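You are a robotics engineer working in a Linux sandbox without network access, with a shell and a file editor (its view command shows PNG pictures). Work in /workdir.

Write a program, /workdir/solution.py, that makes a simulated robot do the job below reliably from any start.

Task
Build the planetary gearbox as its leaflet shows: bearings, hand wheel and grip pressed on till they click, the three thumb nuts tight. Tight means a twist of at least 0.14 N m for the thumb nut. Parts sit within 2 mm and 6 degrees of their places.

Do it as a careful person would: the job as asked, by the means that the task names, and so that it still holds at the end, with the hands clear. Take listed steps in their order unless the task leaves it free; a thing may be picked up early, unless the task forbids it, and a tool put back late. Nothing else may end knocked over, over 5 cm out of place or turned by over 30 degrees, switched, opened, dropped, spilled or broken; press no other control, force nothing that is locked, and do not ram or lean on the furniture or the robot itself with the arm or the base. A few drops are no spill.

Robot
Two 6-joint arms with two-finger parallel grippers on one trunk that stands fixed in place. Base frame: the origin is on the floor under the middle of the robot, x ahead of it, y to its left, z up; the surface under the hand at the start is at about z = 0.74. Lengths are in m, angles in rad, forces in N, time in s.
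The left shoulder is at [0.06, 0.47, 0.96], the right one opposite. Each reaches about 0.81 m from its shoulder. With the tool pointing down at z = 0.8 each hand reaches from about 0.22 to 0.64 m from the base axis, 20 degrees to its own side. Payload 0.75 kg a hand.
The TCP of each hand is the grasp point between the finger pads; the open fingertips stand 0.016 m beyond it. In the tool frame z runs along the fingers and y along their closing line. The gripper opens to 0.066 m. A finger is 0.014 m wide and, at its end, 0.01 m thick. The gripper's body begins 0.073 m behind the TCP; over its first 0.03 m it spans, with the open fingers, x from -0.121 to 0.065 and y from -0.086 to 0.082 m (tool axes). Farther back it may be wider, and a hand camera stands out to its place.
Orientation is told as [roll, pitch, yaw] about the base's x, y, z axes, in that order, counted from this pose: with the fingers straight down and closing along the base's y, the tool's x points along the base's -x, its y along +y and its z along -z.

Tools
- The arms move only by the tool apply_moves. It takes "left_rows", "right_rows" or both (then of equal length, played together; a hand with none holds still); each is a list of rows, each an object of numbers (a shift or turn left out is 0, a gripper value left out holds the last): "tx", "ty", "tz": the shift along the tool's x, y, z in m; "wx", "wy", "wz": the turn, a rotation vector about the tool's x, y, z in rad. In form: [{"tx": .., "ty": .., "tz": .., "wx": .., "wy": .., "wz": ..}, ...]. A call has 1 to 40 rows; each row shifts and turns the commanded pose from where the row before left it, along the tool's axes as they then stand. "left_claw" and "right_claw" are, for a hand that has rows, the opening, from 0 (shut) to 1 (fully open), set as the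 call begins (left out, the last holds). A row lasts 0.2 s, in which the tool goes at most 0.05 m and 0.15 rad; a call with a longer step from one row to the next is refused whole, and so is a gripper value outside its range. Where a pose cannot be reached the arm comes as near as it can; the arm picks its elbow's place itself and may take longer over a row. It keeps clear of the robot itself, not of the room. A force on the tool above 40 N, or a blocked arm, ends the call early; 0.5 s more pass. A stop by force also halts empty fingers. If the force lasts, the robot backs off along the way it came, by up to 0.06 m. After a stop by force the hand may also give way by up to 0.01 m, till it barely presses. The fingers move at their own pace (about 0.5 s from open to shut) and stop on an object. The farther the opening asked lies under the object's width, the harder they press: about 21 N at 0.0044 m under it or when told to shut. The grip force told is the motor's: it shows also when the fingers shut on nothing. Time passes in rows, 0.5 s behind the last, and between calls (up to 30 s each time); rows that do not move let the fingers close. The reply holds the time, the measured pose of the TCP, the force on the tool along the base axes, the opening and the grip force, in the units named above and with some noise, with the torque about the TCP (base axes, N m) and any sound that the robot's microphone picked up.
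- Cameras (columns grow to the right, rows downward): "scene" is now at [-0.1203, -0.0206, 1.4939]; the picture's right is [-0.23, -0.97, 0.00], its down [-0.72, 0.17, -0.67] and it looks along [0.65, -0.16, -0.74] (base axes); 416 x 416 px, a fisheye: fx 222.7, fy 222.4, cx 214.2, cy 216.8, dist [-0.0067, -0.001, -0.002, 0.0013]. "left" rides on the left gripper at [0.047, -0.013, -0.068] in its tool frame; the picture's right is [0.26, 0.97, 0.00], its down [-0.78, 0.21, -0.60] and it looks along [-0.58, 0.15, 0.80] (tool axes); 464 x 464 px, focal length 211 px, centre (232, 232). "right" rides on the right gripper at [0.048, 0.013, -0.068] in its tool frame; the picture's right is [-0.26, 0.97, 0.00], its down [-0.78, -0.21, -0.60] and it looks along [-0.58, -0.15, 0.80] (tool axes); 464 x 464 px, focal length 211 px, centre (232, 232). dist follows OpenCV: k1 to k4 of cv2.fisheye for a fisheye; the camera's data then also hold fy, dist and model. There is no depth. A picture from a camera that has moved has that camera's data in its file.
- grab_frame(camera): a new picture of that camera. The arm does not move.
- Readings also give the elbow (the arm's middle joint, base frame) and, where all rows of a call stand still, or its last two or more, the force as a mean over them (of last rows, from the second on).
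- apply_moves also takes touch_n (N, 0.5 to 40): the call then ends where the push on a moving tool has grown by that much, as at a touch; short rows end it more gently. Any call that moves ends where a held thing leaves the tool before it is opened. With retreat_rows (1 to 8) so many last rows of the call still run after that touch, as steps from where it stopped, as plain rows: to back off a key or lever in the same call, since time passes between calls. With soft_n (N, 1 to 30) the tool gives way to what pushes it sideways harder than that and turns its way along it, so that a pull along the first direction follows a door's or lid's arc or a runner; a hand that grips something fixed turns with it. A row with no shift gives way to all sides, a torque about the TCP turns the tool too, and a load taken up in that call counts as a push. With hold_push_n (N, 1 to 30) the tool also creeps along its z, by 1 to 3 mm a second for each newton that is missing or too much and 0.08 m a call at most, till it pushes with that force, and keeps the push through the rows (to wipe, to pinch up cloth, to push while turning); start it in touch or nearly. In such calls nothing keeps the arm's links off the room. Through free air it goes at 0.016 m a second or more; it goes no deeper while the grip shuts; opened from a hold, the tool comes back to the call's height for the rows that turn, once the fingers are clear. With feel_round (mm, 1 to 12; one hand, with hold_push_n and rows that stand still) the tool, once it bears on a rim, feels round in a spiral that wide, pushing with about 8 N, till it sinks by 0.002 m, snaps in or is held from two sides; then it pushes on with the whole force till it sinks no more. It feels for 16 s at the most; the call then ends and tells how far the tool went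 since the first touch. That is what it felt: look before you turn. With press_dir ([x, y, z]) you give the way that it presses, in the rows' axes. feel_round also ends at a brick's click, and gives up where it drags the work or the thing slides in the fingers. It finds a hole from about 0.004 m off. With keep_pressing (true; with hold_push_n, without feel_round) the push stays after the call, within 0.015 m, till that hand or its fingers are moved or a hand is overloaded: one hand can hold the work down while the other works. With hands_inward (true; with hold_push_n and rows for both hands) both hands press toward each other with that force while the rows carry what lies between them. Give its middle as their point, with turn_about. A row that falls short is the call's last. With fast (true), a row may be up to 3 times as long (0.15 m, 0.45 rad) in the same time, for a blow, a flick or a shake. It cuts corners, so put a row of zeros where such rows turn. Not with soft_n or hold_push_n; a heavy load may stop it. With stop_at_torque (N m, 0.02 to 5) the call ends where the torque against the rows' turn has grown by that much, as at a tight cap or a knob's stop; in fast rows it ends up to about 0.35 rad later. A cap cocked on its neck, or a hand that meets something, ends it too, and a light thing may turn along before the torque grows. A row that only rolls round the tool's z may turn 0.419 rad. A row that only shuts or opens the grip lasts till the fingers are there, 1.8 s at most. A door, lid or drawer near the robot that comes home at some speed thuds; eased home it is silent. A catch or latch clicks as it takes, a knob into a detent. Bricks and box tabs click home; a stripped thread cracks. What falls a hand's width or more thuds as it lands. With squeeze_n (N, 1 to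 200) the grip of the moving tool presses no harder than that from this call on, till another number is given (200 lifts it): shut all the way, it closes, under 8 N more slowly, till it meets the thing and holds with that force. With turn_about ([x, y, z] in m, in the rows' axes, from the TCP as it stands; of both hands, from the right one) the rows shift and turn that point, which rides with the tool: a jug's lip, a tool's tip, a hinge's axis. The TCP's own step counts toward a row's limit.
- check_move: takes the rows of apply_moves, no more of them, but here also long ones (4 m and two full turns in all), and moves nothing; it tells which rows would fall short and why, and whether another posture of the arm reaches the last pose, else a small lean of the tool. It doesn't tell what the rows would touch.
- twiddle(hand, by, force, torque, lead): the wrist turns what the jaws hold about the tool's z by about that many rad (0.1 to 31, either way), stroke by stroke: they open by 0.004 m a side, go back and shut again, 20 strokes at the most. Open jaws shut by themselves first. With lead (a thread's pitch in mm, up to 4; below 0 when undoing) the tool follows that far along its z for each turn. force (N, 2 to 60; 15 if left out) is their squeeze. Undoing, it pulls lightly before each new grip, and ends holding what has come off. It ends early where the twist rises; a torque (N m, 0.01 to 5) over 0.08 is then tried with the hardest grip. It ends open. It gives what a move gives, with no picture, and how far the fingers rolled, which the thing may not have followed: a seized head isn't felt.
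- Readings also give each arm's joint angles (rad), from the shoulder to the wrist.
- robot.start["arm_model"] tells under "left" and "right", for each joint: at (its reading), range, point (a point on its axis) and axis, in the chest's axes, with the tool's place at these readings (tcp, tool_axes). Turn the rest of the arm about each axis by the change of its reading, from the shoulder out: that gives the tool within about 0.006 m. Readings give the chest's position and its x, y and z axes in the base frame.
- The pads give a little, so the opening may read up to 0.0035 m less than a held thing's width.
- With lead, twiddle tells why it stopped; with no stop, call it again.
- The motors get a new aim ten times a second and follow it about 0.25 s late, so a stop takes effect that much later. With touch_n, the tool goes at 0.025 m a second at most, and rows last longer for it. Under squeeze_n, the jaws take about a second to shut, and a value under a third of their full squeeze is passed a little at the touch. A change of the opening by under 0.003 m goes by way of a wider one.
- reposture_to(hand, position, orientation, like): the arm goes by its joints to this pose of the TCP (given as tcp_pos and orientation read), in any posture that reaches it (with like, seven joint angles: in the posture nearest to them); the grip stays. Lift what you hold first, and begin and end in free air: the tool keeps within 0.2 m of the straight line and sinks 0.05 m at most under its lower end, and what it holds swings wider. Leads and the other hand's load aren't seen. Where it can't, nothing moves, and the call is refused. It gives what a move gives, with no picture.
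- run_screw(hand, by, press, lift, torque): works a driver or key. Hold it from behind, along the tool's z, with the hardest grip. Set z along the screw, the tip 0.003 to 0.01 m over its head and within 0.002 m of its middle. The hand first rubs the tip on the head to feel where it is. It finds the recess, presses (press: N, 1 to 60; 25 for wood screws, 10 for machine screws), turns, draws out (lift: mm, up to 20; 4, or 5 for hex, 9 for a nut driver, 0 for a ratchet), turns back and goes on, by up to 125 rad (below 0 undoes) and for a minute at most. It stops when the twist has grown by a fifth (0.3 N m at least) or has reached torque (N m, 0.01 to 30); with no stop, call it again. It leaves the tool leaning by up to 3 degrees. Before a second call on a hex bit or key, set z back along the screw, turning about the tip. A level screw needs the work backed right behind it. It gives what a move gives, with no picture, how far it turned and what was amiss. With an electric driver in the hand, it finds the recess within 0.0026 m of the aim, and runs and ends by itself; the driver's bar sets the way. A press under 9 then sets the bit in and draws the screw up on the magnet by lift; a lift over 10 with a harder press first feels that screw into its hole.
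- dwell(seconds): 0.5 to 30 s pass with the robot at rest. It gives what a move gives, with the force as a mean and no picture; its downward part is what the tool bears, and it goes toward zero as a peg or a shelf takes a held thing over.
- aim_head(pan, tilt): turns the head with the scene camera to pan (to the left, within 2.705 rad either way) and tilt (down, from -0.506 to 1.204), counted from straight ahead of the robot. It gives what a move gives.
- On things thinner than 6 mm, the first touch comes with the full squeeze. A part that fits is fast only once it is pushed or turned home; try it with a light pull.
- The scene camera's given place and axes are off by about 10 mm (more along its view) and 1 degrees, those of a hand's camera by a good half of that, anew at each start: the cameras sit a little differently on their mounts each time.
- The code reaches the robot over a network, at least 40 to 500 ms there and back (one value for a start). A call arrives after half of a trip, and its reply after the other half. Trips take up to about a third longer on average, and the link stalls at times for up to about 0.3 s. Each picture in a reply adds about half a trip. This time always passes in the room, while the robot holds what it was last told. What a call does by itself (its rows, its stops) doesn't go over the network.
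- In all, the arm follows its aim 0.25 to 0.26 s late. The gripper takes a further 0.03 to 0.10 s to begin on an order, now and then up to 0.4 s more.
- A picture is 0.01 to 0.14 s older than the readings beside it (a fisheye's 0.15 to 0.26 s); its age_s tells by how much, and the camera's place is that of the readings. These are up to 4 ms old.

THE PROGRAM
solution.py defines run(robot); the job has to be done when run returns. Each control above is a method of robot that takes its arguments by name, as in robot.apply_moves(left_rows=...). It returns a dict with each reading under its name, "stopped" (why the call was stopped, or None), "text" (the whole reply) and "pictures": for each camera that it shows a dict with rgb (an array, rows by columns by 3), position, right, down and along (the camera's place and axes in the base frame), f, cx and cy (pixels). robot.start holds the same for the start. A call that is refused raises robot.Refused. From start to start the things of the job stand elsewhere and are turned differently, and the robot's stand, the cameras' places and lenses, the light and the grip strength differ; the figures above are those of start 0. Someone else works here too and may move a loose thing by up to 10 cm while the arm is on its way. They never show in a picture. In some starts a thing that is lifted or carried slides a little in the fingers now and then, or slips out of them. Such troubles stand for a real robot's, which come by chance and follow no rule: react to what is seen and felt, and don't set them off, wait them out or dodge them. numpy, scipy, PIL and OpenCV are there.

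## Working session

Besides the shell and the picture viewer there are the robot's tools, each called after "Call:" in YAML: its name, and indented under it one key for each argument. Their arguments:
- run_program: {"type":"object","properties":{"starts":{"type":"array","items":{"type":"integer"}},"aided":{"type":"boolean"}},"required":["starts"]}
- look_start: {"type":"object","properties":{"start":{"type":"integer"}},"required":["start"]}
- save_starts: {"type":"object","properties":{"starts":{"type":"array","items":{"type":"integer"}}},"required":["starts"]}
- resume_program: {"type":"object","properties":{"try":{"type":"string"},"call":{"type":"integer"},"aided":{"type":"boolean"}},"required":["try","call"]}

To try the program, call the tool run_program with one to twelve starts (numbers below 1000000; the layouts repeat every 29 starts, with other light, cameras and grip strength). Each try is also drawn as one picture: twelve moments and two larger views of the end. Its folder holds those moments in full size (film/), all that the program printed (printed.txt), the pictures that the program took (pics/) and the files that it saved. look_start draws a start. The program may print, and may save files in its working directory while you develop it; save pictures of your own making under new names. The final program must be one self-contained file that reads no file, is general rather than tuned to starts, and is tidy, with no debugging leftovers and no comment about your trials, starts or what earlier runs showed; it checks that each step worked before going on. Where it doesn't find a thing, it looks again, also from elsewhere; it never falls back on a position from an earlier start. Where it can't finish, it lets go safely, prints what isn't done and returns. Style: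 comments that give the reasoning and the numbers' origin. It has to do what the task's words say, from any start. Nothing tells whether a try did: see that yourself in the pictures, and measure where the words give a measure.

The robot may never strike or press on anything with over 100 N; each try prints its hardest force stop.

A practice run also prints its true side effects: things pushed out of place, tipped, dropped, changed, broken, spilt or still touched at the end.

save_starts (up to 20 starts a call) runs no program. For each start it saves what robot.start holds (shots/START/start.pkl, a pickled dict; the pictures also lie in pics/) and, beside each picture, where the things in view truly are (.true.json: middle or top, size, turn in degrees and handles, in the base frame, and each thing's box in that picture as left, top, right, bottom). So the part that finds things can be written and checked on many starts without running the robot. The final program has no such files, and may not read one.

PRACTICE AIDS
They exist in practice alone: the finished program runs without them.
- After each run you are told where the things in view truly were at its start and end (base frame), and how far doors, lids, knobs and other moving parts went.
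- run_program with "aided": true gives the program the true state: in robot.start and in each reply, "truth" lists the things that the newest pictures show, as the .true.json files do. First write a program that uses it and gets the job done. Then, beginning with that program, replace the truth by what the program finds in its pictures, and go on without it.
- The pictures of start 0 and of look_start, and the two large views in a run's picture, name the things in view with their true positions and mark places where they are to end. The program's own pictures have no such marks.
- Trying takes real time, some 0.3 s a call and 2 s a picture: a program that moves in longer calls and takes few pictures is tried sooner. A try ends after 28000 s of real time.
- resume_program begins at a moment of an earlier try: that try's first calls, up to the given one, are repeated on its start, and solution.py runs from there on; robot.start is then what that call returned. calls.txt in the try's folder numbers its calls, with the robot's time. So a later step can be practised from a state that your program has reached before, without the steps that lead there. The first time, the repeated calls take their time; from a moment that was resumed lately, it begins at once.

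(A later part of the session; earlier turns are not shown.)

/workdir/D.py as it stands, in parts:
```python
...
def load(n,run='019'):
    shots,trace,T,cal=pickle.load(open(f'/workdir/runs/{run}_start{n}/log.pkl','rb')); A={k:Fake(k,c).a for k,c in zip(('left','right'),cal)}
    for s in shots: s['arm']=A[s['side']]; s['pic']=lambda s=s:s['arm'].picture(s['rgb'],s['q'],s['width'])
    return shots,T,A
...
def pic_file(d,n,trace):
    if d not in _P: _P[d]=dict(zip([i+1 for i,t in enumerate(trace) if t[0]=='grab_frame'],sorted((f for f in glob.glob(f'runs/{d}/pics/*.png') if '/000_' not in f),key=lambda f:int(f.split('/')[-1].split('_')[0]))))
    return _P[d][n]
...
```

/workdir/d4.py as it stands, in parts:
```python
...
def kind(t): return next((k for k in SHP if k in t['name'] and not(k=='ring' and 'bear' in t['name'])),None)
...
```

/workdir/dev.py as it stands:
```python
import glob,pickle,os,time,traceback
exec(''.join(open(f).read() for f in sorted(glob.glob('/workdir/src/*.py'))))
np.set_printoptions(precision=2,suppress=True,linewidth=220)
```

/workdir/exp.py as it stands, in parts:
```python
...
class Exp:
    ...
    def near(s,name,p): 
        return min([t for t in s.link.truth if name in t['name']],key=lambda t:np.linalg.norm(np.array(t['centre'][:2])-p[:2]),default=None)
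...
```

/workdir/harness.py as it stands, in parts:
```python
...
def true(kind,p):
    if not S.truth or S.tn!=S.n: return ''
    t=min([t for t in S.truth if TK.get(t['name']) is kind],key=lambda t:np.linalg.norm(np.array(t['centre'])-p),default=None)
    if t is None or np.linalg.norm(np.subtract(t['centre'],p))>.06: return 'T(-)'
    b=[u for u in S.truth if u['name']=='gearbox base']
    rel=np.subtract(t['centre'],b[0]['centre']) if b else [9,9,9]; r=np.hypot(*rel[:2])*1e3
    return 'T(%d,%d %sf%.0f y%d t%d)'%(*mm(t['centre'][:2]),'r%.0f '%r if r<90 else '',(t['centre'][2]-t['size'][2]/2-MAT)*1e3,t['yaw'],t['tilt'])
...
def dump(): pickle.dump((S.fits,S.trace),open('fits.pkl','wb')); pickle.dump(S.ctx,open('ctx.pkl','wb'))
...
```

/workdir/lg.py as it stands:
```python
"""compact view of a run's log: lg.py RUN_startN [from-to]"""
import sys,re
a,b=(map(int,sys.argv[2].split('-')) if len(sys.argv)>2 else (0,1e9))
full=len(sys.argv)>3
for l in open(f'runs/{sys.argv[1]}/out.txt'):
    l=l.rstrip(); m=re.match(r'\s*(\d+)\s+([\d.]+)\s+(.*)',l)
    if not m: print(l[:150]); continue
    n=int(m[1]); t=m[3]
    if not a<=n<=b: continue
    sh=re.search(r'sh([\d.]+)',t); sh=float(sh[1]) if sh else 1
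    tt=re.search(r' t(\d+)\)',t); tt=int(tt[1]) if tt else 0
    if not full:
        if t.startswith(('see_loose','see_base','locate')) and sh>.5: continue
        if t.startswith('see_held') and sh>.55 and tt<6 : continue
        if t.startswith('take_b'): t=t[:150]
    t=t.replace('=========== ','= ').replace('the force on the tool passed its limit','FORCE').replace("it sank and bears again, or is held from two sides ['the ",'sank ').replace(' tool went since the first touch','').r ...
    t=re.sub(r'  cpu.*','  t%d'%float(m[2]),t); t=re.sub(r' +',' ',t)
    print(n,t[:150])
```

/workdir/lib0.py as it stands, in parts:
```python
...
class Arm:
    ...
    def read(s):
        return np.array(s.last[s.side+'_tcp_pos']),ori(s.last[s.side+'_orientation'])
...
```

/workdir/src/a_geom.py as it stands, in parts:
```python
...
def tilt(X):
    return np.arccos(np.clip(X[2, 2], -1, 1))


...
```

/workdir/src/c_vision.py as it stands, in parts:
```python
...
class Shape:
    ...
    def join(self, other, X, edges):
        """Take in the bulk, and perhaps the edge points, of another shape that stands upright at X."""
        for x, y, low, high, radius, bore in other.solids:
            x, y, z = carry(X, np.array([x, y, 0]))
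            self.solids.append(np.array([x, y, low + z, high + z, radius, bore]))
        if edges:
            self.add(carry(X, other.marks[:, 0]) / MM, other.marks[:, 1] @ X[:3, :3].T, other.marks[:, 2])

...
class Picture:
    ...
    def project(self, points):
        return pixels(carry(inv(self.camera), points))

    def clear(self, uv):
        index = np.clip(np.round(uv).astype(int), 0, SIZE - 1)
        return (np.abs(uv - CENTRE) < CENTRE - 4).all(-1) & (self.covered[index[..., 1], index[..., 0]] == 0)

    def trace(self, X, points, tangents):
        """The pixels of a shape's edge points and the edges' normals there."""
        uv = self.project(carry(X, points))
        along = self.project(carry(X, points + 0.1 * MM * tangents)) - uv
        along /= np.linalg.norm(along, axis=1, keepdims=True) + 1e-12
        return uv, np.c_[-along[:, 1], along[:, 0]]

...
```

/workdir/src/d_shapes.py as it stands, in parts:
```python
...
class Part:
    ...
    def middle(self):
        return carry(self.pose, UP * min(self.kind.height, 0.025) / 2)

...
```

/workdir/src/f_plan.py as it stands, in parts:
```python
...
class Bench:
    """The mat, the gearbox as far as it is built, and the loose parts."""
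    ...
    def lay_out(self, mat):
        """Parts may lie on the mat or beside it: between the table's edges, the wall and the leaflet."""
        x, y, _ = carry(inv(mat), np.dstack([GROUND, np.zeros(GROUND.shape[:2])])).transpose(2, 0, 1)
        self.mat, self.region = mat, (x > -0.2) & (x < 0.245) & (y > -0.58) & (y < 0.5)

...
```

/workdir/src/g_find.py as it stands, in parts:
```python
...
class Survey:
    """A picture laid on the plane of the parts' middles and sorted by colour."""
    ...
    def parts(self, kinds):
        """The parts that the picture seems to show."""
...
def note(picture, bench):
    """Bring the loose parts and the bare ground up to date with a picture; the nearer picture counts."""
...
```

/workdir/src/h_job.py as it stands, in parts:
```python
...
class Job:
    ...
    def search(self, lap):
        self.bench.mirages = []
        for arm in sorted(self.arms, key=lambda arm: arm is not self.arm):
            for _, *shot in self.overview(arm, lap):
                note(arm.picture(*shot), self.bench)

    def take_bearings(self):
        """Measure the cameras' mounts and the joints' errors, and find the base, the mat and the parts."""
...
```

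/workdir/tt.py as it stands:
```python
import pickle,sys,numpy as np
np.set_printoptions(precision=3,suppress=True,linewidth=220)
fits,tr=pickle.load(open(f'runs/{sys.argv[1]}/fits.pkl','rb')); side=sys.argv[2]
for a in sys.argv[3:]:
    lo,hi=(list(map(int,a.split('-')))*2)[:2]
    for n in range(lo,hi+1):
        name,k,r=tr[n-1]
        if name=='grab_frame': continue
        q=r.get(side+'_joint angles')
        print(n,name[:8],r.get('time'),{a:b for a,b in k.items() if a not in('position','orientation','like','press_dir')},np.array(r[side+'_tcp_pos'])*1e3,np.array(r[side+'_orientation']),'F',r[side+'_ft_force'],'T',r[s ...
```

```bash
cd /workdir && grep -h "steps \[\|VARIANT\|stepped" runs/021_start{14,19,17,1}/out.txt | cut -c1-150; ls runs/021_start14; cat D.py t_sun.py
```

```text
 123  202.1   VARIANT light
 236  414.4   VARIANT stop2
 284  560.0   steps [(-0.007, 0.09), (0.025, 0.12), (0.026, 0.18), (0.03, 0.2), (0.028, 0.27), (0.023, 0.29)]
 285  560.0   stepped z63.9 q5 2.66 w23.0 Tz 0.29 Fz -0.2 T(414,191 r37 f54 y-176 t0) [(433, 159, -89.0)]
 325  620.7   VARIANT full
 105  190.7   VARIANT stop
 151  293.1   steps [(-0.006, 0.23), (0.019, 0.37)]
 152  293.1   stepped z62.5 q5 1.79 w22.9 Tz 0.37 Fz -4.6 T(476,60 r38 f54 y134 t0) [(438, 58, -86.0)]
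 163  307.2   steps [(-0.006, 0.08), (0.018, 0.26), (0.028, 0.35), (0.033, 0.26), (0.026, 0.24), (0.039, 0.21)]
 164  307.2   stepped z61.2 q5 2.65 w23.4 Tz 0.21 Fz -0.5 T(476,60 r38 f54 y140 t0) [(438, 58, -86.0)]
 201  373.8   VARIANT light
 357  681.2   VARIANT twid
 101  173.1   VARIANT stop
 149  264.5   steps [(-0.001, 0.1), (0.033, 0.18), (0.022, 0.17), (0.036, 0.19), (0.021, 0.23), (0.037, 0.21)]
 150  264.5   stepped z60.1 q5 2.28 w23.1 Tz 0.21 Fz 0.2 T(467,72 r37 f54 y76 t0) [(447, 41, 87.0)]
 188  325.0   VARIANT push
 283  509.4   VARIANT light
 303  538.3   steps [(0.017, 0.06), (0.029, 0.05), (0.034, 0.03), (0.028, 0.01), (0.029, 0.06), (0.032, 0.05)]
 304  538.3   stepped z67.5 q5 0.79 w0.0 Tz 0.05 Fz -1.2 T(461,3 r38 f61 y133 t0) [(445, 38, 85.0)]
 104  153.3   VARIANT push
 153  254.6   steps [(0.0, 0.07), (0.023, 0.23), (0.018, 0.34), (0.033, 0.3), (0.027, 0.33), (0.022, 0.41)]
 154  254.6   stepped z29.0 q5 2.33 w23.1 Tz 0.41 Fz 0.6 T(371,52 r38 f53 y-24 t0) [(348, 22, 83.0)]
 193  318.1   VARIANT twid0
 268  537.8   VARIANT stop
 316  622.3   steps [(-0.016, 0.05), (0.026, 0.14), (0.034, 0.09), (0.026, 0.13), (0.032, 0.11), (0.031, 0.17)]
 317  622.3   stepped z61.0 q5 2.52 w22.8 Tz 0.17 Fz 6.9 T(361,-13 r38 f54 y-172 t0) [(347, 22, 82.0)]
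calls.txt
ctx.pkl
film
film.png
fits.pkl
out.txt
pics
printed.txt
solution.py
from exp2 import *
class Fake:
    def __init__(s,side,c): 
        s.a=Arm.__new__(Arm); Chain.__init__(s.a,side); s.a.side=side; s.a.offsets,s.a.sag,s.a.mount=c
def load(n,run='019'):
    shots,trace,T,cal=pickle.load(open(f'/workdir/runs/{run}_start{n}/log.pkl','rb')); A={k:Fake(k,c).a for k,c in zip(('left','right'),cal)}
    for s in shots: s['arm']=A[s['side']]; s['pic']=lambda s=s:s['arm'].picture(s['rgb'],s['q'],s['width'])
    return shots,T,A
NS=[1,3,4,5,6,9,10,12,14,15,17,19]
def sheet(ims,cols,name='a'):
    ims=list(ims)
    while len(ims)%cols: ims.append(ims[0]*0)
    cv2.imwrite(f'/workdir/v/{name}.png',np.vstack([np.hstack(ims[r:r+cols]) for r in range(0,len(ims),cols)])[...,::-1])
def crop(rgb,uv,h,S,gam=.8):
    M=np.array([[S/2/h,0,S/2-.5-uv[0]*S/2/h],[0,S/2/h,S/2-.5-uv[1]*S/2/h]]); return cv2.warpAffine((255*(rgb/255.)**gam).astype(np.uint8),M,(S,S),flags=cv2.INTER_CUBIC),M
def dots(im,M,uv,c=(0,255,0)):
    for u,v in np.atleast_2d(uv)@M[:,:2].T+M[:,2]:
        if abs(u)<3000 and abs(v)<3000: cv2.circle(im,(int(u*16),int(v*16)),10,c,-1,16,4)
def label(im,t): im=np.ascontiguousarray(im[::-1,::-1]); cv2.putText(im,t,(2,11),0,.4,(0,255,255),1); return im

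_P={}
def pic_file(d,n,trace):
    if d not in _P: _P[d]=dict(zip([i+1 for i,t in enumerate(trace) if t[0]=='grab_frame'],sorted((f for f in glob.glob(f'runs/{d}/pics/*.png') if '/000_' not in f),key=lambda f:int(f.split('/')[-1].split('_')[0]))))
    return _P[d][n]
def replay(d,n,cache={}):
    """the picture of call n, and a bench as it then was"""
    if d not in cache: cache[d]=pickle.load(open(f'runs/{d}/fits.pkl','rb')),pickle.load(open(f'runs/{d}/ctx.pkl','rb'))
    (fits,trace),ctx=cache[d]; C=ctx[n]; SH={k.name:k for k in KINDS}; b=Bench(); b.base=C['base']; b.lay_out(C['mat'])
    for nm,X in C['fitted']: b.add(Part(SH[nm],X))
    b.loose=[Part(SH[nm],X,s) for nm,X,s in C['loose']]
    p=Picture(cv2.imread(pic_file(d,n,trace))[...,::-1].copy(),C['camera'],finger_mask(C['mount'],C['width']))
    return p,b,C,[f for f in fits if f[0][0]==n],trace[n-1][2].get('truth')
from D import *
ims=[]
for s,P in (('3',(.264,.121)),('10',(.327,.361)),('12',(.263,.189))):
    d='021_start'+s; ctx=pickle.load(open(f'runs/{d}/ctx.pkl','rb')); fits,tr=pickle.load(open(f'runs/{d}/fits.pkl','rb'))
    shots,T,A=load(int(s)); 
    from t_spot import setup
    shots,Pp,T,b=setup(int(s)); k=0
    for sh in shots:
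        p=sh['pic'](); uv=p.project(np.r_[P,.76])
        if not p.clear(uv[None])[0] or sh['tag']=='cal' and k>1: continue
        sv=Survey(p,b); c=np.round((np.array(P)-GROUND[0,0])/CELL).astype(int); m=sv.masks['white'][c[0]-40:c[0]+40,c[1]-40:c[1]+40]
        parts=[q for q in sv.parts([SUN])]; pts=[x for x in sv.patches(SUN) if np.linalg.norm(x-P)<.04]
        print(s,sh['tag'],sh['side'],'d%.2f'%np.linalg.norm(p.camera[:3,3]-np.r_[P,.75]),np.round(pts,3),[('%.2f'%q.score,np.round(q.middle[:2],3),round(tilt(q.pose),2)) for q in parts if np.linalg.norm(q.middle[:2]-P)<.04],b.outward(SUN,np.array(P)),carry(inv(b.mat),np.r_[P,0])[:2])
        if k<4: ims+=[label(crop(p.rgb,uv,45,180)[0],s),cv2.resize(np.dstack([m*255]*3).astype(np.uint8),(180,180),interpolation=0)[::-1,::-1]]
        k+=1
sheet(ims,8)
```

```bash
cd /workdir && cat > rp.py <<'EOF'
"""Replays a run's recorded replies through take_bearings; caches the calibration and the shots."""
from D import *
import dev
class Replay:
    class Refused(Exception): pass
    def __init__(s,d):
        s.d=d; s.fits,s.trace=pickle.load(open(f'runs/{d}/fits.pkl','rb')); s.n=0
        f=f'runs/{d}/start.pkl'
        s.start=pickle.load(open(f if os.path.exists(f) else f"shots/{d.split('start')[1]}/start.pkl",'rb'))
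    def rgb(s,n): return cv2.imread(pic_file(s.d,n,s.trace))[...,::-1].copy()
    def __getattr__(s,name):
        def f(**k):
            s.n+=1; nm,kk,r=s.trace[s.n-1]; assert nm==name,(s.n,nm,name); r=dict(r,text='')
            if name=='grab_frame': r['pictures']={k['camera']:dict(rgb=s.rgb(s.n))}
            return r
        return f
def calibrated(d):
    f=f'runs/{d}/cal.pkl'; R=Replay(d); job=dev.Job(R)
    if not os.path.exists(f):
        job.take_bearings(); pickle.dump(([(a.offsets,a.sag,a.mount) for a in job.arms],job.bench.base,job.bench.mat,R.n),open(f,'wb'))
    cal,base,mat,n0=pickle.load(open(f,'rb'))
    for a,c in zip(job.arms,cal): a.offsets,a.sag,a.mount=c
    job.bench=dev.Bench(); job.bench.base=base; job.bench.lay_out(mat)
    def picture(n):
        side=R.trace[n-1][1]['camera']; arm=job.arms[side=='right']
        job.link.reply=next(t[2] for t in R.trace[:n][::-1] if 'left_tcp_pos' in t[2])
        return arm.picture(R.rgb(n),arm.joints,arm.width)
    grabs=[i+1 for i,t in enumerate(R.trace) if t[0]=='grab_frame']
    first=[n for n in grabs if n<=n0]; order=first[8:][2::4]+first[:8]
    return job,R,picture,order,[n for n in grabs if n>n0]
EOF
cat > t_sun2.py <<'EOF'
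from rp import *
for s,P in (('3',(.264,.121)),('10',(.327,.361)),('12',(.263,.189))):
    job,R,picture,order,later=calibrated('021_start'+s); b=job.bench
    for n in order+later[:30]:
        p=picture(n); uv=p.project(np.r_[P,.76]); dev.note(p,b)
        if not p.clear(uv[None])[0] or np.linalg.norm(p.camera[:3,3]-np.r_[P,.75])>.42: continue
        sv=dev.Survey(p,b); near=lambda q:np.linalg.norm(q.middle[:2]-P)<.035
        print(s,n,'d%.2f'%np.linalg.norm(p.camera[:3,3]-np.r_[P,.75]),[(q.kind.name[:4],'%.2f'%q.score,'t%.1f'%tilt(q.pose)) for q in sv.parts(dev.KINDS) if near(q)],'->',[(q.kind.name[:4],'%.2f'%q.score) for q in b.loose if near(q)])
    print([('%.2f'%q.score,q.middle[:2]) for q in b.loose if q.kind.name=='sun gear'])
EOF
head -5 exp2.py; time python3 t_sun2.py
```

```text
from dev import *
import sys
class LogLink(Link):
    def __init__(s,robot): super().__init__(robot); s.n=0; s.truth=robot.start.get('truth'); s.shots=[]; s.trace=[]; s.tag=''
    def call(s,name,**k):
3 37 d0.30 [('sun ', '0.49', 't0.3'), ('spac', '0.43', 't0.7'), ('spac', '0.36', 't0.0'), ('grip', '0.48', 't1.6'), ('grip', '0.44', 't1.6')] -> [('sun ', '0.49'), ('spac', '0.43'), ('spac', '0.36')]
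3 14 d0.29 [('sun ', '0.51', 't0.0'), ('spac', '0.54', 't0.0'), ('spac', '0.49', 't0.0'), ('grip', '0.72', 't1.6')] -> [('grip', '0.72'), ('spac', '0.54'), ('spac', '0.49')]
3 82 d0.24 [('sun ', '0.54', 't0.0'), ('spac', '0.44', 't0.7'), ('grip', '0.70', 't1.6')] -> [('grip', '0.70'), ('spac', '0.44')]
3 84 d0.23 [('sun ', '0.56', 't0.0'), ('ball', '0.47', 't1.6'), ('spac', '0.38', 't0.0'), ('spac', '0.50', 't0.0'), ('grip', '0.59', 't1.6'), ('grip', '0.43', 't1.6')] -> [('grip', '0.59'), ('spac', '0.50')]
3 112 d0.34 [('sun ', '0.47', 't0.0'), ('spac', '0.48', 't0.0'), ('spac', '0.43', 't0.0'), ('grip', '0.68', 't1.6'), ('grip', '0.45', 't1.6')] -> [('grip', '0.68')]
3 114 d0.26 [('sun ', '0.53', 't0.0'), ('spac', '0.47', 't0.0'), ('grip', '0.61', 't0.0'), ('grip', '0.45', 't0.0')] -> [('sun ', '0.53')]
3 116 d0.31 [('sun ', '0.30', 't0.3'), ('spac', '0.23', 't1.6'), ('grip', '0.29', 't1.6'), ('grip', '0.43', 't0.7')] -> [('sun ', '0.53')]
3 137 d0.17 [('sun ', '0.56', 't0.0'), ('spac', '0.43', 't0.0'), ('spac', '0.32', 't0.0'), ('grip', '0.62', 't1.6'), ('grip', '0.61', 't1.6')] -> [('grip', '0.62')]
[('0.30', array([0.66, 0.05])), ('0.29', array([0.67, 0.17])), ('0.26', array([0.28, 0.26]))]
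10 8 d0.29 [('sun ', '0.45', 't0.3'), ('spac', '0.53', 't0.0'), ('spac', '0.58', 't1.6'), ('grip', '0.66', 't1.6')] -> [('grip', '0.66'), ('spac', '0.58'), ('spac', '0.53')]
10 14 d0.31 [('sun ', '0.35', 't1.9'), ('grip', '0.68', 't1.6')] -> [('grip', '0.68'), ('spac', '0.58'), ('spac', '0.53')]
10 82 d0.24 [('sun ', '0.42', 't0.0'), ('spac', '0.42', 't0.7'), ('spac', '0.50', 't0.0'), ('grip', '0.65', 't1.6'), ('grip', '0.60', 't1.6')] -> [('grip', '0.65'), ('spac', '0.51')]
10 84 d0.25 [('sun ', '0.46', 't0.0'), ('spac', '0.45', 't0.0'), ('grip', '0.58', 't0.0'), ('grip', '0.64', 't1.6')] -> [('grip', '0.66'), ('spac', '0.45')]
10 86 d0.30 [('sun ', '0.41', 't0.3'), ('spac', '0.23', 't0.0'), ('grip', '0.58', 't0.0')] -> [('grip', '0.66')]
[('0.30', array([0.67, 0.13])), ('0.26', array([0.67, 0.05]))]
12 37 d0.35 [('sun ', '0.44', 't0.0'), ('spac', '0.41', 't0.7'), ('grip', '0.49', 't1.6'), ('grip', '0.50', 't1.6')] -> [('grip', '0.50'), ('grip', '0.49'), ('spac', '0.41')]
12 14 d0.27 [('sun ', '0.61', 't0.0'), ('ball', '0.66', 't1.6'), ('spac', '0.50', 't0.0'), ('spac', '0.53', 't0.0'), ('grip', '0.60', 't1.6')] -> [('ball', '0.66'), ('sun ', '0.61'), ('spac', '0.53')]
12 73 d0.17 [('sun ', '0.60', 't0.0'), ('ball', '0.48', 't1.6'), ('ball', '0.51', 't1.6'), ('spac', '0.42', 't0.0'), ('grip', '0.68', 't1.6'), ('grip', '0.50', 't0.0')] -> [('grip', '0.68'), ('spac', '0.44')]
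12 97 d0.39 [('sun ', '0.33', 't0.0'), ('spac', '0.48', 't0.0'), ('spac', '0.45', 't1.6'), ('spac', '0.57', 't0.0'), ('grip', '0.41', 't0.0'), ('grip', '0.52', 't1.6')] -> [('grip', '0.68'), ('spac', '0.57'), ('grip', '0.52'), ('spac', '0.48')]
12 99 d0.29 [('sun ', '0.53', 't1.9'), ('grip', '0.50', 't1.6'), ('grip', '0.50', 't1.6')] -> [('grip', '0.68')]
12 125 d0.25 [('sun ', '0.51', 't0.0'), ('spac', '0.51', 't0.7'), ('grip', '0.63', 't1.6')] -> [('grip', '0.68'), ('spac', '0.51')]
12 127 d0.23 [('sun ', '0.69', 't0.0'), ('ball', '0.60', 't1.6'), ('ball', '0.43', 't1.6')] -> [('sun ', '0.69')]
12 129 d0.26 [('sun ', '0.48', 't0.0'), ('ball', '0.46', 't1.6'), ('ball', '0.47', 't1.6'), ('grip', '0.41', 't0.0'), ('grip', '0.46', 't0.0')] -> [('sun ', '0.69')]
12 149 d0.17 [('sun ', '0.64', 't0.0'), ('ball', '0.43', 't1.6'), ('ball', '0.42', 't1.6'), ('ball', '0.42', 't1.6'), ('spac', '0.51', 't0.0'), ('spac', '0.25', 't0.0'), ('grip', '0.55', 't1.6')] -> [('sun ', '0.64')]
12 153 d0.18 [('sun ', '0.54', 't0.0'), ('spac', '0.52', 't1.6'), ('spac', '0.56', 't1.6'), ('grip', '0.65', 't1.6')] -> [('grip', '0.65'), ('spac', '0.56'), ('spac', '0.52')]
[('0.32', array([ 0.67, -0.06])), ('0.30', array([0.67, 0.08])), ('0.27', array([ 0.67, -0.42]))]
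real	3m30.265s
user	3m22.471s
sys	0m3.398s
```

```bash
cd /workdir && cat t_spot.py; grep -h "take_bearings" runs/021_*/out.txt | cut -c30-260; grep -h "locate" runs/021_start12/out.txt | head -4; python3 - <<'EOF'
import json,glob,numpy as np
for n in range(20):
    T={}
    for f in glob.glob(f'/workdir/shots/{n}/pics/*.true.json'):
        d=json.load(open(f)); d=d if isinstance(d,list) else d.get('things',d)
        for t in d: T[(t['name'],tuple(t['centre']))]=t
    far=sorted([(t['centre'][0],t['name'][:8],t['centre'][1]) for t in T.values()])[::-1][:3]
    print(n,[(round(a,3),b,round(c,2)) for a,b,c in far],[(np.round(t['centre'][:2],3).tolist(),t['tilt']) for t in T.values() if t['name']=='sun gear'])
EOF
```

```text
from D import *
cal=pickle.load(open('cal019.pkl','rb'))
def setup(n):
    shots,T,A=load(n); B,c=cal[n]
    for a,x in zip(A.values(),c): a.offsets,a.sag,a.mount=x
    b=Bench(); b.base=B; f=f'/tmp/mat{n}.npy'
    if not os.path.exists(f): np.save(f,find_mat([[s['pic']() for s in shots if s['side']==k and s['tag'] in('survey','cal')][:7] for k in A],B))
    b.lay_out(np.load(f)); return shots,[t for t in T if t['name'] in TK],T,b
if __name__=='__main__':
  for n in map(int,sys.argv[1:]) if sys.argv[1:] else NS:
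    t0=time.time(); shots,P,T,b=setup(n); m=[t for t in T if t['name']=='gearbox kit board'][0]; t1=time.time()
    F=[q for s in shots if s['tag']=='survey' for q in Survey(s['pic'](),b).parts()]
    used=set(); out=[]
    for t in P:
        c=[q for q in F if q.kind is TK[t['name']] and np.linalg.norm(q.middle[:2]-t['centre'][:2])<.02]; used|=set(map(id,c)); q=max(c,key=lambda q:q.score,default=None)
        if q is None or q.score<.55: out.append('%s t%d %s'%(t['name'][-6:],t['tilt'],q and '%.2f'%q.score))
    fl=[q for q in sorted(F,key=lambda q:-q.score) if id(q) not in used and q.score>.4 and not any(o.score>q.score and np.linalg.norm((o.middle-q.middle)[:2])<max(o.kind.radius,q.kind.radius)+.003 and o.kind is not RING for o in F)]
    print(n,'t%.0f'%(time.time()-t1),'WEAK',out,'FALSE',len(fl),['%s %.2f %s'%(q.kind.name[-6:],q.score,carry(inv(b.mat),q.middle)[:2]) for q in fl[:5]])
base [347.5  22.1] 52, 27 loose: sun :57 plan:91,85,65 ball:94,94,93,93,53,45,43 ring:92 spac:90,84,77,74,59,47,39 carr:92 thum:93,93,82 hand:96 grip:72,63,53 cpu19.3
base [387.9  -3.1] -1, 29 loose: sun :30,25 plan:90,89,81 ball:95,94,93,92,40,39,30 ring:89 spac:86,83,80,62,61,57,52 carr:95 thum:97,97,95 hand:93 grip:68,62,59,59 cpu22.7
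base [362.   54.5] -45, 30 loose: sun :60,30,26 plan:93,89,74 ball:96,92,92,87,65,64,61 ring:93 spac:93,92,88,85,57,52,47 carr:97 thum:98,97,95 hand:94 grip:65,59,58,57 cpu25.8
base [432.7 160.1] 0, 28 loose: sun :76 plan:83,82,79 ball:97,97,94,92,65,63,60 ring:91 spac:86,84,84,79,58,53,49 carr:96 thum:91,89,82 hand:94 grip:60,58,54,36 cpu23.0
base [389.  203.3] -0, 29 loose: sun :60,44 plan:88,88,81 ball:85,76,56,53,51,48,45 ring:88 spac:92,86,79,75,61,58,54 carr:95 thum:96,91,82 hand:97 grip:58,52,40,39 cpu22.3
base [445.9  38.9] 56, 29 loose: sun :78,38,27 plan:88,87,78 ball:96,95,92,81,68,64,64 ring:88 spac:88,85,84,80,59,59,58 carr:98 thum:95,94,89 hand:97 grip:74,71,56 cpu23.7
base [437.8  54.6] -0, 27 loose: sun :68 plan:84,81,73 ball:96,93,91,91,67,60,57 ring:88 spac:88,81,77,71,54,49,49 carr:96 thum:95,88 hand:91 grip:87,59,57,56 cpu20.5
base [380.    1.8] -0, 28 loose: sun :29 plan:86,85,83 ball:91,90,89,85,61,61,60 ring:95 spac:84,83,82,55,53,51,48 carr:89 thum:99,96,96 hand:95 grip:89,72,61,60 cpu24.8
base [440.8  57.8] 1, 31 loose: sun :67,40,32,25 plan:93,91,84 ball:95,94,91,91,66,64,62 ring:95 spac:92,81,77,66,43,39,35 carr:97 thum:99,98,96 hand:95 grip:64,57,56,53 cpu21.7
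base [333.5   7.7] 56, 28 loose: sun :57 plan:88,87,86 ball:95,93,93,92,61,61,61 ring:92 spac:87,84,84,50,44,40,38 carr:94 thum:96,89,49 hand:86 grip:92,58,41,37 cpu22.3
base [342.9  81.6] 16, 28 loose: sun :74 plan:92,90,87 ball:94,92,92,90,65,63,61 ring:90 spac:96,96,95,85,50,48,41 carr:98 thum:99,99,91 hand:86 grip:89,60,57,54 cpu27.3
base [393.5  14.4] 1, 31 loose: sun :77,44,38,26 plan:90,84,81 ball:91,91,87,86,57,56,38 ring:84 spac:95,93,91,83,60,50,49 carr:97 thum:98,97,84 hand:96 grip:96,65,57,51 cpu21.6
  77  121.6   locate > [662.1  63.6 764.6] t106 sh0.57 sc0.30 T(-) 
  84  134.9   locate > [656.3 -49.6 762.1] t106 sh1.00 sc0.30 T(-) 
  88  141.6   locate > [ 672.9 -419.7  763.8] t106 sh0.00 sc0.27 T(-) 
 149  215.5   locate > [278.5 193.6 747.8] t20 sh0.86 sc0.64 T(263,189 f-4 y-161 t19) 
0 [(0.536, 'three-ar', 0.05), (0.532, 'spacer', -0.13), (0.498, 'planet g', -0.36)] [([0.359, 0.411], 0)]
1 [(0.555, 'spacer', 0.07), (0.548, 'thumb nu', 0.01), (0.532, 'ring gea', 0.24)] [([0.312, 0.276], 0)]
2 [(0.578, 'three-ar', -0.09), (0.561, 'planet g', 0.28), (0.546, 'thumb nu', 0.52)] [([0.281, 0.272], 17)]
3 [(0.556, 'spacer', -0.22), (0.555, 'planet g', -0.35), (0.553, 'three-ar', 0.05)] [([0.264, 0.121], 20)]
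4 [(0.638, 'planet g', -0.23), (0.632, 'three-ar', 0.07), (0.57, 'ring gea', 0.31)] [([0.44, 0.205], 0)]
5 [(0.566, 'planet g', -0.19), (0.537, 'spacer', -0.36), (0.52, 'ring gea', 0.27)] [([0.299, 0.331], 0)]
6 [(0.62, 'spacer', -0.05), (0.617, 'spacer', -0.17), (0.57, 'spacer', 0.09)] [([0.555, -0.145], 0)]
7 [(0.611, 'spacer', 0.08), (0.585, 'planet g', -0.17), (0.555, 'spacer', -0.05)] [([0.411, 0.297], 0)]
8 [(0.568, 'three-ar', -0.06), (0.553, 'planet g', -0.31), (0.547, 'ring gea', 0.2)] [([0.335, 0.123], 0)]
9 [(0.624, 'spacer', -0.04), (0.577, 'planet g', -0.19), (0.569, 'spacer', -0.25)] [([0.306, 0.206], 0)]
10 [(0.598, 'planet g', -0.13), (0.584, 'spacer', -0.3), (0.548, 'three-ar', -0.03)] [([0.327, 0.361], 23)]
11 [(0.588, 'planet g', 0.02), (0.57, 'spacer', -0.04), (0.533, 'ring gea', 0.45)] [([0.275, 0.439], 21)]
12 [(0.616, 'spacer', 0.11), (0.615, 'spacer', 0.03), (0.593, 'planet g', -0.03)] [([0.263, 0.189], 19)]
13 [(0.584, 'spacer', 0.05), (0.575, 'three-ar', 0.16), (0.535, 'spacer', -0.23)] [([0.405, 0.245], 0)]
14 [(0.628, 'planet g', -0.13), (0.599, 'planet g', 0.07), (0.589, 'three-ar', 0.15)] [([0.56, 0.247], 0)]
15 [(0.624, 'spacer', 0.09), (0.604, 'planet g', 0.01), (0.539, 'three-ar', 0.2)] [([0.287, 0.538], 0)]
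16 [(0.584, 'planet g', -0.21), (0.574, 'three-ar', 0.01), (0.522, 'ring gea', 0.2)] [([0.265, 0.241], 20)]
17 [(0.668, 'spacer', 0.21), (0.636, 'spacer', -0.17), (0.611, 'three-ar', -0.03)] [([0.508, 0.379], 0)]
18 [(0.631, 'three-ar', 0.12), (0.625, 'spacer', -0.13), (0.596, 'spacer', 0.19)] [([0.517, 0.416], 0)]
19 [(0.599, 'ring gea', 0.23), (0.595, 'planet g', -0.22), (0.593, 'planet g', -0.3)] [([0.331, 0.274], 0)]
```

```bash
cd /workdir && grep -H "passed its limit\|blocked" runs/021_*/out.txt | cut -c9-130; python3 - <<'EOF'
import pickle,glob,numpy as np
rows=[]
for d in glob.glob('/workdir/runs/021_*'):
    f,tr=pickle.load(open(d+'/fits.pkl','rb'))
    for i,(name,k,r) in enumerate(tr):
        if name=='grab_frame' or 'hold_push_n' in k: continue
        for s in('left','right'):
            if r[s+'_tcp_pos'][2]>.86: rows.append((r[s+'_joint angles'][3],np.linalg.norm(r[s+'_ft_force']),bool(r['stopped'])))
rows=np.array(rows)
for a in np.arange(.3,1.5,.1):
    m=(rows[:,0]>=a)&(rows[:,0]<a+.1)
    if m.any(): print('%.1f'%a,m.sum(),np.percentile(rows[m,1],[50,90,100]).round(0),rows[m,2].sum())
EOF
python3 tt.py 021_start10 right 116-126 | cut -c1-210
```

```text
_start10/out.txt: 119  189.7    ! row 4 (right hand): the force on the tool passed its limit at 40 N (the readings are fro
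_start10/out.txt:the right arm was stopped: stopped in row 4 (right hand): the force on the tool passed its limit at 40 N 
_start10/out.txt: 148  233.0    ! row 4 (right hand): the force on the tool passed its limit at 40 N (the readings are fro
_start10/out.txt:the right arm was stopped: stopped in row 4 (right hand): the force on the tool passed its limit at 40 N 
_start5/out.txt: 395  672.3   ! row 3 (right hand): the force on the tool passed its limit at 43 N (the readings are from 
_start6/out.txt: 355  658.2   ! row 3 (left hand): the force on the tool passed its limit at 48 N (the readings are from a
0.3 22 [23. 26. 29.] 0.0
0.4 38 [26. 34. 37.] 0.0
0.5 66 [31. 35. 37.] 0.0
0.6 132 [27. 35. 37.] 2.0
0.7 126 [28. 33. 38.] 0.0
0.8 89 [27. 32. 35.] 0.0
0.9 67 [25. 30. 33.] 0.0
1.0 82 [23. 26. 29.] 0.0
1.1 82 [21. 26. 29.] 0.0
1.2 115 [20. 24. 28.] 0.0
1.3 116 [19. 23. 26.] 0.0
1.4 77 [19. 21. 22.] 0.0
117 apply_mo 188.0 {} [301.8  53.3 910.5] [-0.046  0.019  1.646] F [-15.1, -33.7, -6.0] T [0.35, -0.23, 0.05] w 0.0662 [ 1.155  0.93   0.578 -0.049  1.628 -0.496] 
119 apply_mo 189.7 {} [325.2  48.  901.4] [-0.028 -0.03   1.614] F [-11.1, -21.5, -6.4] T [0.34, -0.14, -0.02] w 0.0662 [ 1.101  0.916  0.637 -0.01   1.55  -0.513] stopped in row 4 (right hand):
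120 apply_mo 191.0 {'right_claw': 1.0} [326.5  47.6 901.5] [-0.033 -0.026  1.613] F [-3.8, -9.4, -3.2] T [0.34, -0.11, 0.02] w 0.0662 [ 1.101  0.916  0.635 -0.016  1.55  -0.511] 
121 apply_mo 192.4 {} [328.1  48.  949.5] [-0.044 -0.03   1.597] F [-11.1, -20.9, -3.4] T [0.23, -0.09, 0.0] w 0.0662 [ 1.101  0.99   0.33  -0.026  1.775 -0.501] 
122 repostur 193.4 {'hand': 'right'} [327.5  45.8 924.1] [-0.021  0.007  1.597] F [8.2, 16.0, 4.8] T [-0.38, 0.07, -0.05] w 0.0662 [ 1.1    1.002  0.393 -0.023  1.742 -0.501] 
123 apply_mo 197.7 {} [ 326.6 -441.7  997. ] [-0.051 -0.312  0.16 ] F [12.4, 1.7, 4.5] T [0.01, 0.35, -0.01] w 0.0662 [ 0.138 -0.482  2.276 -0.051  1.035  0.003] 
124 repostur 198.6 {'hand': 'right'} [ 325.3 -443.2  996.1] [-0.05  -0.312  0.157] F [13.2, 3.4, 5.2] T [-0.11, 0.42, 0.01] w 0.0662 [ 0.133 -0.485  2.283 -0.051  1.033  0.003] 
125 apply_mo 199.6 {'right_claw': 1.0} [ 325.1 -443.2  995.9] [-0.05  -0.312  0.157] F [12.2, 2.9, 4.8] T [-0.07, 0.36, -0.05] w 0.0662 [ 0.133 -0.487  2.283 -0.051  1.033  0.003] 
126 apply_mo 202.9 {} [ 324.6 -443.5  995.5] [-0.05  -0.312  0.157] F [10.2, 1.8, 2.3] T [-0.06, 0.29, -0.06] w 0.0662 [ 0.133 -0.487  2.285 -0.051  1.031  0.003] 
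```

```bash
cd /workdir && cat t_yaw2.py; grep -h "passes\|line_up\|!" runs/021_start{1,4,9,15}/out.txt | cut -c1-150 | head -90
```

```text
from D import *
SH={k.name:k for k in KINDS}
def bs(lo,n):
    shape = Shape(); shape.circle(75, 12, 120); shape.circle(75, 2, 60); shape.solid(75, 0, 12)
    for post in POSTS:
        shape.limb(3.95, lo, 59, n, post); shape.circle(3, 61, 16, post); shape.solid(3.9, 12, 60, at=post)
    shape.circle(3.3, 19.6, 12); return shape
V=[(15,14,.03),(49,6,.03),(49,6,.004),(15,14,.004),(15,14,.002),(35,10,.003)]
for s in sys.argv[1:]:
    d='021_start'+s; fits,tr=pickle.load(open(f'runs/{d}/fits.pkl','rb')); Y=[]; prev=[None]*len(V)
    for (n,side),tag,cam,name,X,share in fits:
        if tag!='base' or n>560: continue
        p,b,C,F,T=replay(d,n); others=[(SH[f[3]].shape,f[4]) for f in F if f[1]=='held']; row=[]
        for i,(lo,k,sg) in enumerate(V):
            g=bs(lo,k)
            for q in b.fitted: g.join(q.kind.shape,q.pose,edges=q.kind in(BEARING,CARRIER))
            st=level(b.base,MAT)
            if prev[i] is not None: st=shift(*st[:3,3])@turn(2,prev[i])
            f=p.fit(g,st,weights(.002,.002,sg,3*MM,3*MM,.4*MM),(8,6,4,3,2,2),others); prev[i]=heading(f.pose[:,0]); row.append(np.degrees(prev[i]))
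        Y.append([bool(others)]+row)
    Y=np.array(Y); H=Y[:,0]>0; ref=np.array([np.median(Y[max(0,i-5):i+6,1:3]) for i in range(len(Y))]); E=(Y[:,1:]-ref[:,None])[H]
    print(s,'rms',E.std(0).round(2),'max',np.abs(E).max(0).round(1))
  94  137.6   line_up > [ 0.4  0.2 15.9] lean0.01 q2 1.19 
 146  249.9   ! row 3 (left hand): the torque grew by the amount asked []
 183  305.1   line_up > [-0.6 -0.3 15.8] lean0.08 q2 1.18 
 203  410.6   !  ['fingers rolled: 7.365', 'strokes: 7']
 207  450.3   ! the arm has no room for the strokes ['fingers rolled: 4.241', 'strokes: 5', 'stopped: the arm has no room for the strokes']
 211  455.1   !  ['left hand out of reach, approached as far as the arm can: row 4 (row 4: joint 6 at its end (1 is at the shoulder); short by 0.009 m
 258  522.9   line_up > [ 0.4  0.2 14. ] lean0.01 q2 0.82 
 309  617.3   ! row 3 (left hand): the torque grew by the amount asked []
  93  142.1   line_up > [-0.7  0.6 13. ] lean0.01 q2 0.91 
  95  143.7   passes > True gate8 [ 0.4 -0.6  3.1] 
 155  238.4   line_up > [-0.3  0.  55. ] lean0.06 q2 0.75 
 157  246.7   ! row 3 (left hand): it sank and bears again, or is held from two sides ['the left tool went since the first touch: [0.0013, -0.0005, -0
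 158  246.7   passes > False gate49 [0.6 0.6 8.5] 
 170  269.1   line_up > [-0.8  0.  55.9] lean0.37 q2 1.29 
 172  271.1   passes > True gate49 [ 0.5 -0.3 43.7] 
 175  278.6   passes > True gate14 [ 3.2 -1.8 -0.3] 
 176  278.6   passes > True gate8 [ 3.3 -1.8 -0.3] 
 232  378.9   line_up > [-0.1  0.7 56.6] lean0.13 q2 1.36 
 234  380.9   passes > True gate49 [ 0.6  1.2 42.9] 
 237  388.6   passes > True gate14 [ 0.  -1.1  0.5] 
 238  388.6   passes > True gate8 [ 0.5 -1.3  0.8] 
 269  434.0   line_up > [ 0.1  0.3 56.9] lean0.39 q2 1.16 
 271  436.0   passes > True gate49 [ 0.7 -0.2 42.5] 
 273  439.3   passes > True gate14 [ 1.6 -0.6  8.7] 
 275  440.8   passes > True gate8 [ 1.6 -0.4  2.2] 
 304  484.9   line_up > [-0.2 -0.4 48.6] lean0.47 q2 0.75 
 306  486.9   passes > True gate41 [ 0.3 -0.2 35.5] 
 326  521.0   !  ['heard: snap']
 359  573.5   line_up > [-0.2 -0.3 50.2] lean0.49 q2 0.89 
 361  575.6   passes > True gate41 [ 0.3  0.3 35.5] 
 379  603.2   !  ['heard: snap']
 412  649.2   line_up > [ 0.4 -0.6 49. ] lean0.19 q2 0.77 
 414  665.2   ! row 3 (right hand): it sank and bears again, or is held from two sides ['the right tool went since the first touch: [-0.0012, 0.0001, 
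 415  665.2   passes > True gate41 [ 1.3  1.8 35.1] 
 528  827.3   line_up > [-0.8  0.6 22.3] lean0.04 q2 1.12 
 531  833.5   passes > True gate14 [ 1.7  1.4 -1.3] 
 532  833.5   passes > True gate8 [1.2 1.5 0.2] 
  91  139.8   line_up > [ 0.2  0.3 16. ] lean0.01 q2 0.91 
  93  141.8   passes > True gate8 [-0.4  0.6  2.2] 
 123  183.9   line_up > [-0.8  0.2 57.6] lean0.07 q2 0.42 
 125  185.8   passes > True gate49 [ 1.2  0.5 43.4] 
 128  193.4   passes > True gate14 [ 1.5 -0.4 -0.4] 
 129  193.4   passes > True gate8 [ 1.5 -0.4 -0.2] 
 189  286.2   line_up > [ 0.   1.  57.9] lean0.14 q2 1.37 
 191  288.1   passes > True gate49 [ 0.4  0.9 42.1] 
 193  291.5   passes > True gate14 [0.  1.2 7.5] 
 195  292.9   passes > True gate8 [0.3 1.1 2.4] 
 227  341.4   line_up > [-0.6 -0.1 58.6] lean0.01 q2 0.99 
 229  343.6   passes > True gate49 [-0.6 -0.7 41.6] 
 232  351.3   passes > True gate14 [ 0.6  1.5 -0.2] 
 233  351.3   passes > True gate8 [0.5 1.4 0.5] 
 261  390.6   line_up > [ 0.1  0.3 49.8] lean0.17 q2 0.74 
 263  392.6   passes > True gate41 [ 0.9  0.1 35.5] 
 279  415.6   !  ['heard: snap']
 311  458.1   line_up > [-0.3 -0.5 51.8] lean0.05 q2 0.42 
 313  460.2   passes > True gate41 [ 0.1  0.1 27.5] 
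 330  485.5   !  ['heard: snap']
 365  537.7   line_up > [ 0.2 -0.2 50.4] lean0.02 q2 0.97 
 367  543.9   ! row 3 (right hand): it sank and bears again, or is held from two sides ['the right tool went since the first touch: [0.0002, -0.0004, 
 368  543.9   passes > True gate41 [ 0.2  0.1 27. ] 
 385  569.5   !  ['heard: snap']
 415  609.4   line_up > [-0.   0.3 19.1] lean0.02 q2 1.21 
 418  615.5   passes > True gate14 [ 2.1 -0.4  8.3] 
 421  621.4   passes > False gate8 [ 1.8 -0.1  8.4] 
 426  626.9   line_up > [-0.1  0.5 20.1] lean0.16 q2 1.37 
 428  628.9   passes > True gate14 [-0.7 -0.2  7.2] 
 430  630.3   passes > True gate8 [-0.6  0.1  2.2] 
 462  679.3   line_up > [-0.6 -0.9 42.2] lean0.13 q2 0.60 
 464  681.5   passes > True gate34 [ 0.3 -0.1 30.2] 
 503  738.9   line_up > [ 0.5 -0.3 42.9] lean0.17 q2 0.75 
 505  740.9   passes > True gate34 [ 0.2 -0.2 28.1] 
 550  811.4   line_up > [-0.1 -0.3 41. ] lean0.02 q2 0.97 
 552  813.4   passes > True gate34 [ 0.3  0.  28.3] 
  94  155.4   line_up > [ 0.3  0.3 15.5] lean0.03 q2 1.77 
  96  157.4   passes > True gate8 [ 0.  -0.2  2. ] 
 142  225.7   line_up > [-0.3  0.2 57.9] lean0.40 q2 1.99 
 144  227.7   passes > True gate49 [ 0.8 -1.  42.7] 
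 146  231.2   passes > True gate14 [-0.  -0.1  9.1] 
 148  232.9   passes > True gate8 [-1.1  0.3  3.4] 
 189  289.7   line_up > [-0.8 -0.1 56.6] lean0.01 q2 1.90 
 191  291.9   passes > True gate49 [-1.4  0.1 42.9] 
 193  295.4   passes > True gate14 [-0.8 -0.2  7.4] 
 195  296.9   passes > True gate8 [-1.2  0.2  3.1] 
 454  690.8   line_up > [-0.9  0.6 58. ] lean0.02 q2 1.72 
 456  693.0   passes > True gate49 [-0.7  0.8 44.2] 
 458  696.7   passes > True gate14 [-1.3  1.5  8. ] 
 460  698.4   passes > True gate8 [-1.4  1.7  2.2] 
 488  739.4   line_up > [ 0.3  0.4 53.6] lean0.19 q2 1.80 
 490  741.9   passes > True gate41 [ 0.4  0.6 34.9] 
 507  769.7   !  ['heard: snap']
```

```bash
cd /workdir && cat > t_bear.py <<'EOF'
import pickle,glob,re,sys,numpy as np
for d in sorted(glob.glob(f'/workdir/runs/{sys.argv[1]}_*')):
    f,tr=pickle.load(open(d+'/fits.pkl','rb')); ctx=pickle.load(open(d+'/ctx.pkl','rb')); L=open(d+'/out.txt').read().split('\n')
    for i,l in enumerate(L):
        if 'line_up >' not in l: continue
        n=int(l.split()[0]); s=ctx[n]['side']; kind=ctx[n]['held'][0]; q2=l.split('q2')[1]
        nx=next((m for m in L[i+1:i+6] if 'passes' in m),None)
        if not nx: continue
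        m=int(nx.split()[0]); r0=tr[n-2][2]; z0=r0[s+'_tcp_pos'][2]; h=float(re.search(r'([\d.]+)\]',l)[1])-float(re.search(r'gate(\d+)',nx)[1])
        seq=[(round(h+(r[s+'_tcp_pos'][2]-z0)*1e3,1),round(r[s+'_ft_force'][2]-r0[s+'_ft_force'][2],1),'P'*('hold_push_n' in k)) for nm,k,r in tr[n:m] if nm=='apply_moves']
        if len(seq)>1 or seq[0][0]>-4.5 or seq[0][1]>2: print(d.split('start')[1],n,kind[:6],q2,'F0',r0[s+'_ft_force'][2],' '.join('%s/%s%s'%x for x in seq),nx.split('>')[1][:6])
EOF
python3 t_bear.py 021
```

```text
Traceback (most recent call last):
  File "/workdir/t_bear.py", line 9, in <module>
    m=int(nx.split()[0]); r0=tr[n-2][2]; z0=r0[s+'_tcp_pos'][2]; h=float(re.search(r'([\d.]+)\]',l)[1])-float(re.search(r'gate(\d+)',nx)[1])
                                                                         ~~~~~~~~~~~~~~~~~~~~~~~~~~^^^
TypeError: 'NoneType' object is not subscriptable
```

```bash
cd /workdir && sed -i 's/r.(\[\\d.\]+)\\\].,l/r"([\\d.]+) *\\]",l/' t_bear.py && python3 t_bear.py 021
```

```text
12 523 ring g  1.10  F0 4.2 -2.9/2.6 -13.4/5.4P  True 
15 94 sun ge  1.77  F0 5.5 -7.2/2.2  True 
15 534 ball b  1.89  F0 5.1 -0.2/7.8 -35.3/-4.0P  True 
4 155 planet  0.75  F0 5.3 -3.3/0.6 -43.0/-3.9P  False
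4 412 ball b  0.77  F0 5.7 -0.3/7.5 -6.4/-3.3P  True 
4 528 ring g  1.12  F0 4.5 -1.2/5.0 -13.8/3.6P  True 
5 238 ball b  0.57  F0 3.8 -1.3/0.4 -8.7/-7.8P  False
5 252 ball b  1.36  F0 5.1 -4.4/0.8  True 
9 91 sun ge  0.91  F0 5.3 -6.1/3.4  True 
9 365 ball b  0.97  F0 6.1 -1.1/5.8 -14.1/-5.0P  True 
9 415 ring g  1.21  F0 5.1 -3.0/3.4 -10.3/1.4P  True 
9 462 spacer  0.60  F0 5.4 -3.5/-0.1  True 
```

```bash
cd /workdir && python3 lg.py 021_start4 405-530 1 | head -42; python3 lg.py 021_start5 236-256 1
```

```text
408 see_held [ 4.2 0. 16.1] t0.6 f93.3 sh1.00 T(412,27 r36 f92 y-66 t1)
412 see_held [ 4.2 0. 16.1] t0.3 f69.7 sh1.00 T(418,24 r36 f68 y-66 t1)
412 line_up [ 0.4 -0.6 49. ] lean0.19 q2 0.77
414 ! row 3 (right hand): sank right: [-0.0012, 0.0001, -0.0055]']
415 see_held [ 4.2 0. 16.1] t2.8 f55.7 sh0.26 T(417,25 r36 f58 y-72 t36)
415 passes True gate41 [ 1.3 1.8 35.1]
422 sight [ 0.3 -0.3 -0.6] t0.6 y1 sh0.04 T(417,25 r36 f58 y-77 t32)
426 sight [ 0.3 -0.1 45. ] t0.9 y1 sh0.27 T(417,25 r36 f58 y-77 t32)
430 sight [ 0. -0.1 37.7] t1.5 y2 sh0.28 T(417,25 r36 f58 y-77 t32)
443 tamp 10 N felt -1.3
447 sight [ 0.3 -0.3 -1.1] t0.7 y2 sh0.06 T(462,27 r40 f12 y133 t180)
451 sight [-0. -0.1 -5.6] t0.3 y1 sh0.21 T(462,27 r40 f12 y133 t180)
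455 sight [ 0.1 0.7 42.8] t2.6 y1 sh0.26 T(-)
468 tamp 16 N felt -0.4
472 sight [ 0. -0.2 -4.2] t0.3 y1 sh0.06 T(462,27 r40 f12 y133 t180)
476 sight [ 0.1 -0.1 -3.8] t0.3 y1 sh0.15 T(462,27 r40 f12 y133 t180)
480 sight [ 0.1 0.2 43.3] t1.8 y2 sh0.19 T(-)
492 tamp 22 N felt -1.2
496 sight [ 0.2 -0.3 -4.7] t0.5 y1 sh0.14 T(462,27 r40 f12 y133 t180)
500 sight [-0.1 -0.1 -3.5] t0.2 y1 sh0.08 T(462,27 r40 f12 y133 t180)
504 sight [-0.2 -0.3 -4.8] t0.4 y2 sh0.15 T(462,27 r40 f12 y133 t180)
504 build = ring gear t792
511 locate [571.9 310.5 749. ] t0 sh1.00 sc0.82 T(570,306 f0 y10 t0)
511 plan left lean0.00 z21.2
515 see_loose [571.9 310.1 750.1] t0 sh1.00
518 see_loose [571.9 310.2 749.8] t0 sh1.00
522 see_held [ 3.6 -61.2 16.8] t3.1 f39.7 sh0.94 w12.9 T(570,306 f37 y10 t1)
526 see_held [ 3.5 -61.2 17. ] t0.3 f57.2 sh0.91 T(434,54 r3 f55 y-18 t3)
528 see_held [ 3.4 -61.2 17.2] t0.6 f34.8 sh0.95 T(434,58 r1 f33 y-18 t2)
528 line_up [-0.8 0.6 22.3] lean0.04 q2 1.12
Stopped: time limit. Not fitted: spacer, spacer, spacer, carrier, ball bearing, thumb nut, thumb nut, thumb nut, spacer, hand wheel, grip
238 see_held [ 2.6 0. 16.7] t0.5 f69.6 sh1.00 T(359,37 r37 f68 y-83 t0)
238 line_up [-0.2 -0.8 48.5] lean0.01 q2 0.57
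240 ! row 3 (right hand): sank right: [0.0014, 0.0029, -0.0066]']
241 see_held [ 6. -0.1 14.3] t25.0 f55.8 sh0.98 T(360,39 r39 f58 y-77 t28)
241 passes False gate41 [ 0.3 0.9 36.1]
244 see_held [ 6.2 -0.1 14. ] t24.8 f89.3 sh1.00 T(362,39 r40 f90 y-77 t27)
249 see_held [ 6.4 -0.1 14. ] t1.5 f68.4 sh1.00 T(359,38 r37 f68 y-80 t3)
252 see_held [ 6.3 -0.1 14.1] t1.2 f68.7 sh1.00 T(358,38 r37 f70 y-81 t3)
252 line_up [-0.6 0.3 48.8] lean0.43 q2 1.36
254 see_held [ 6.4 -0.1 14.1] t1.0 f56.5 sh1.00 T(359,38 r37 f58 y-81 t3)
254 passes True gate41 [ 0.7 1. 36.8]
Stopped: time limit. Not fitted: spacer, spacer, carrier, ball bearing, thumb nut, thumb nut, thumb nut, spacer, hand wheel, grip
```

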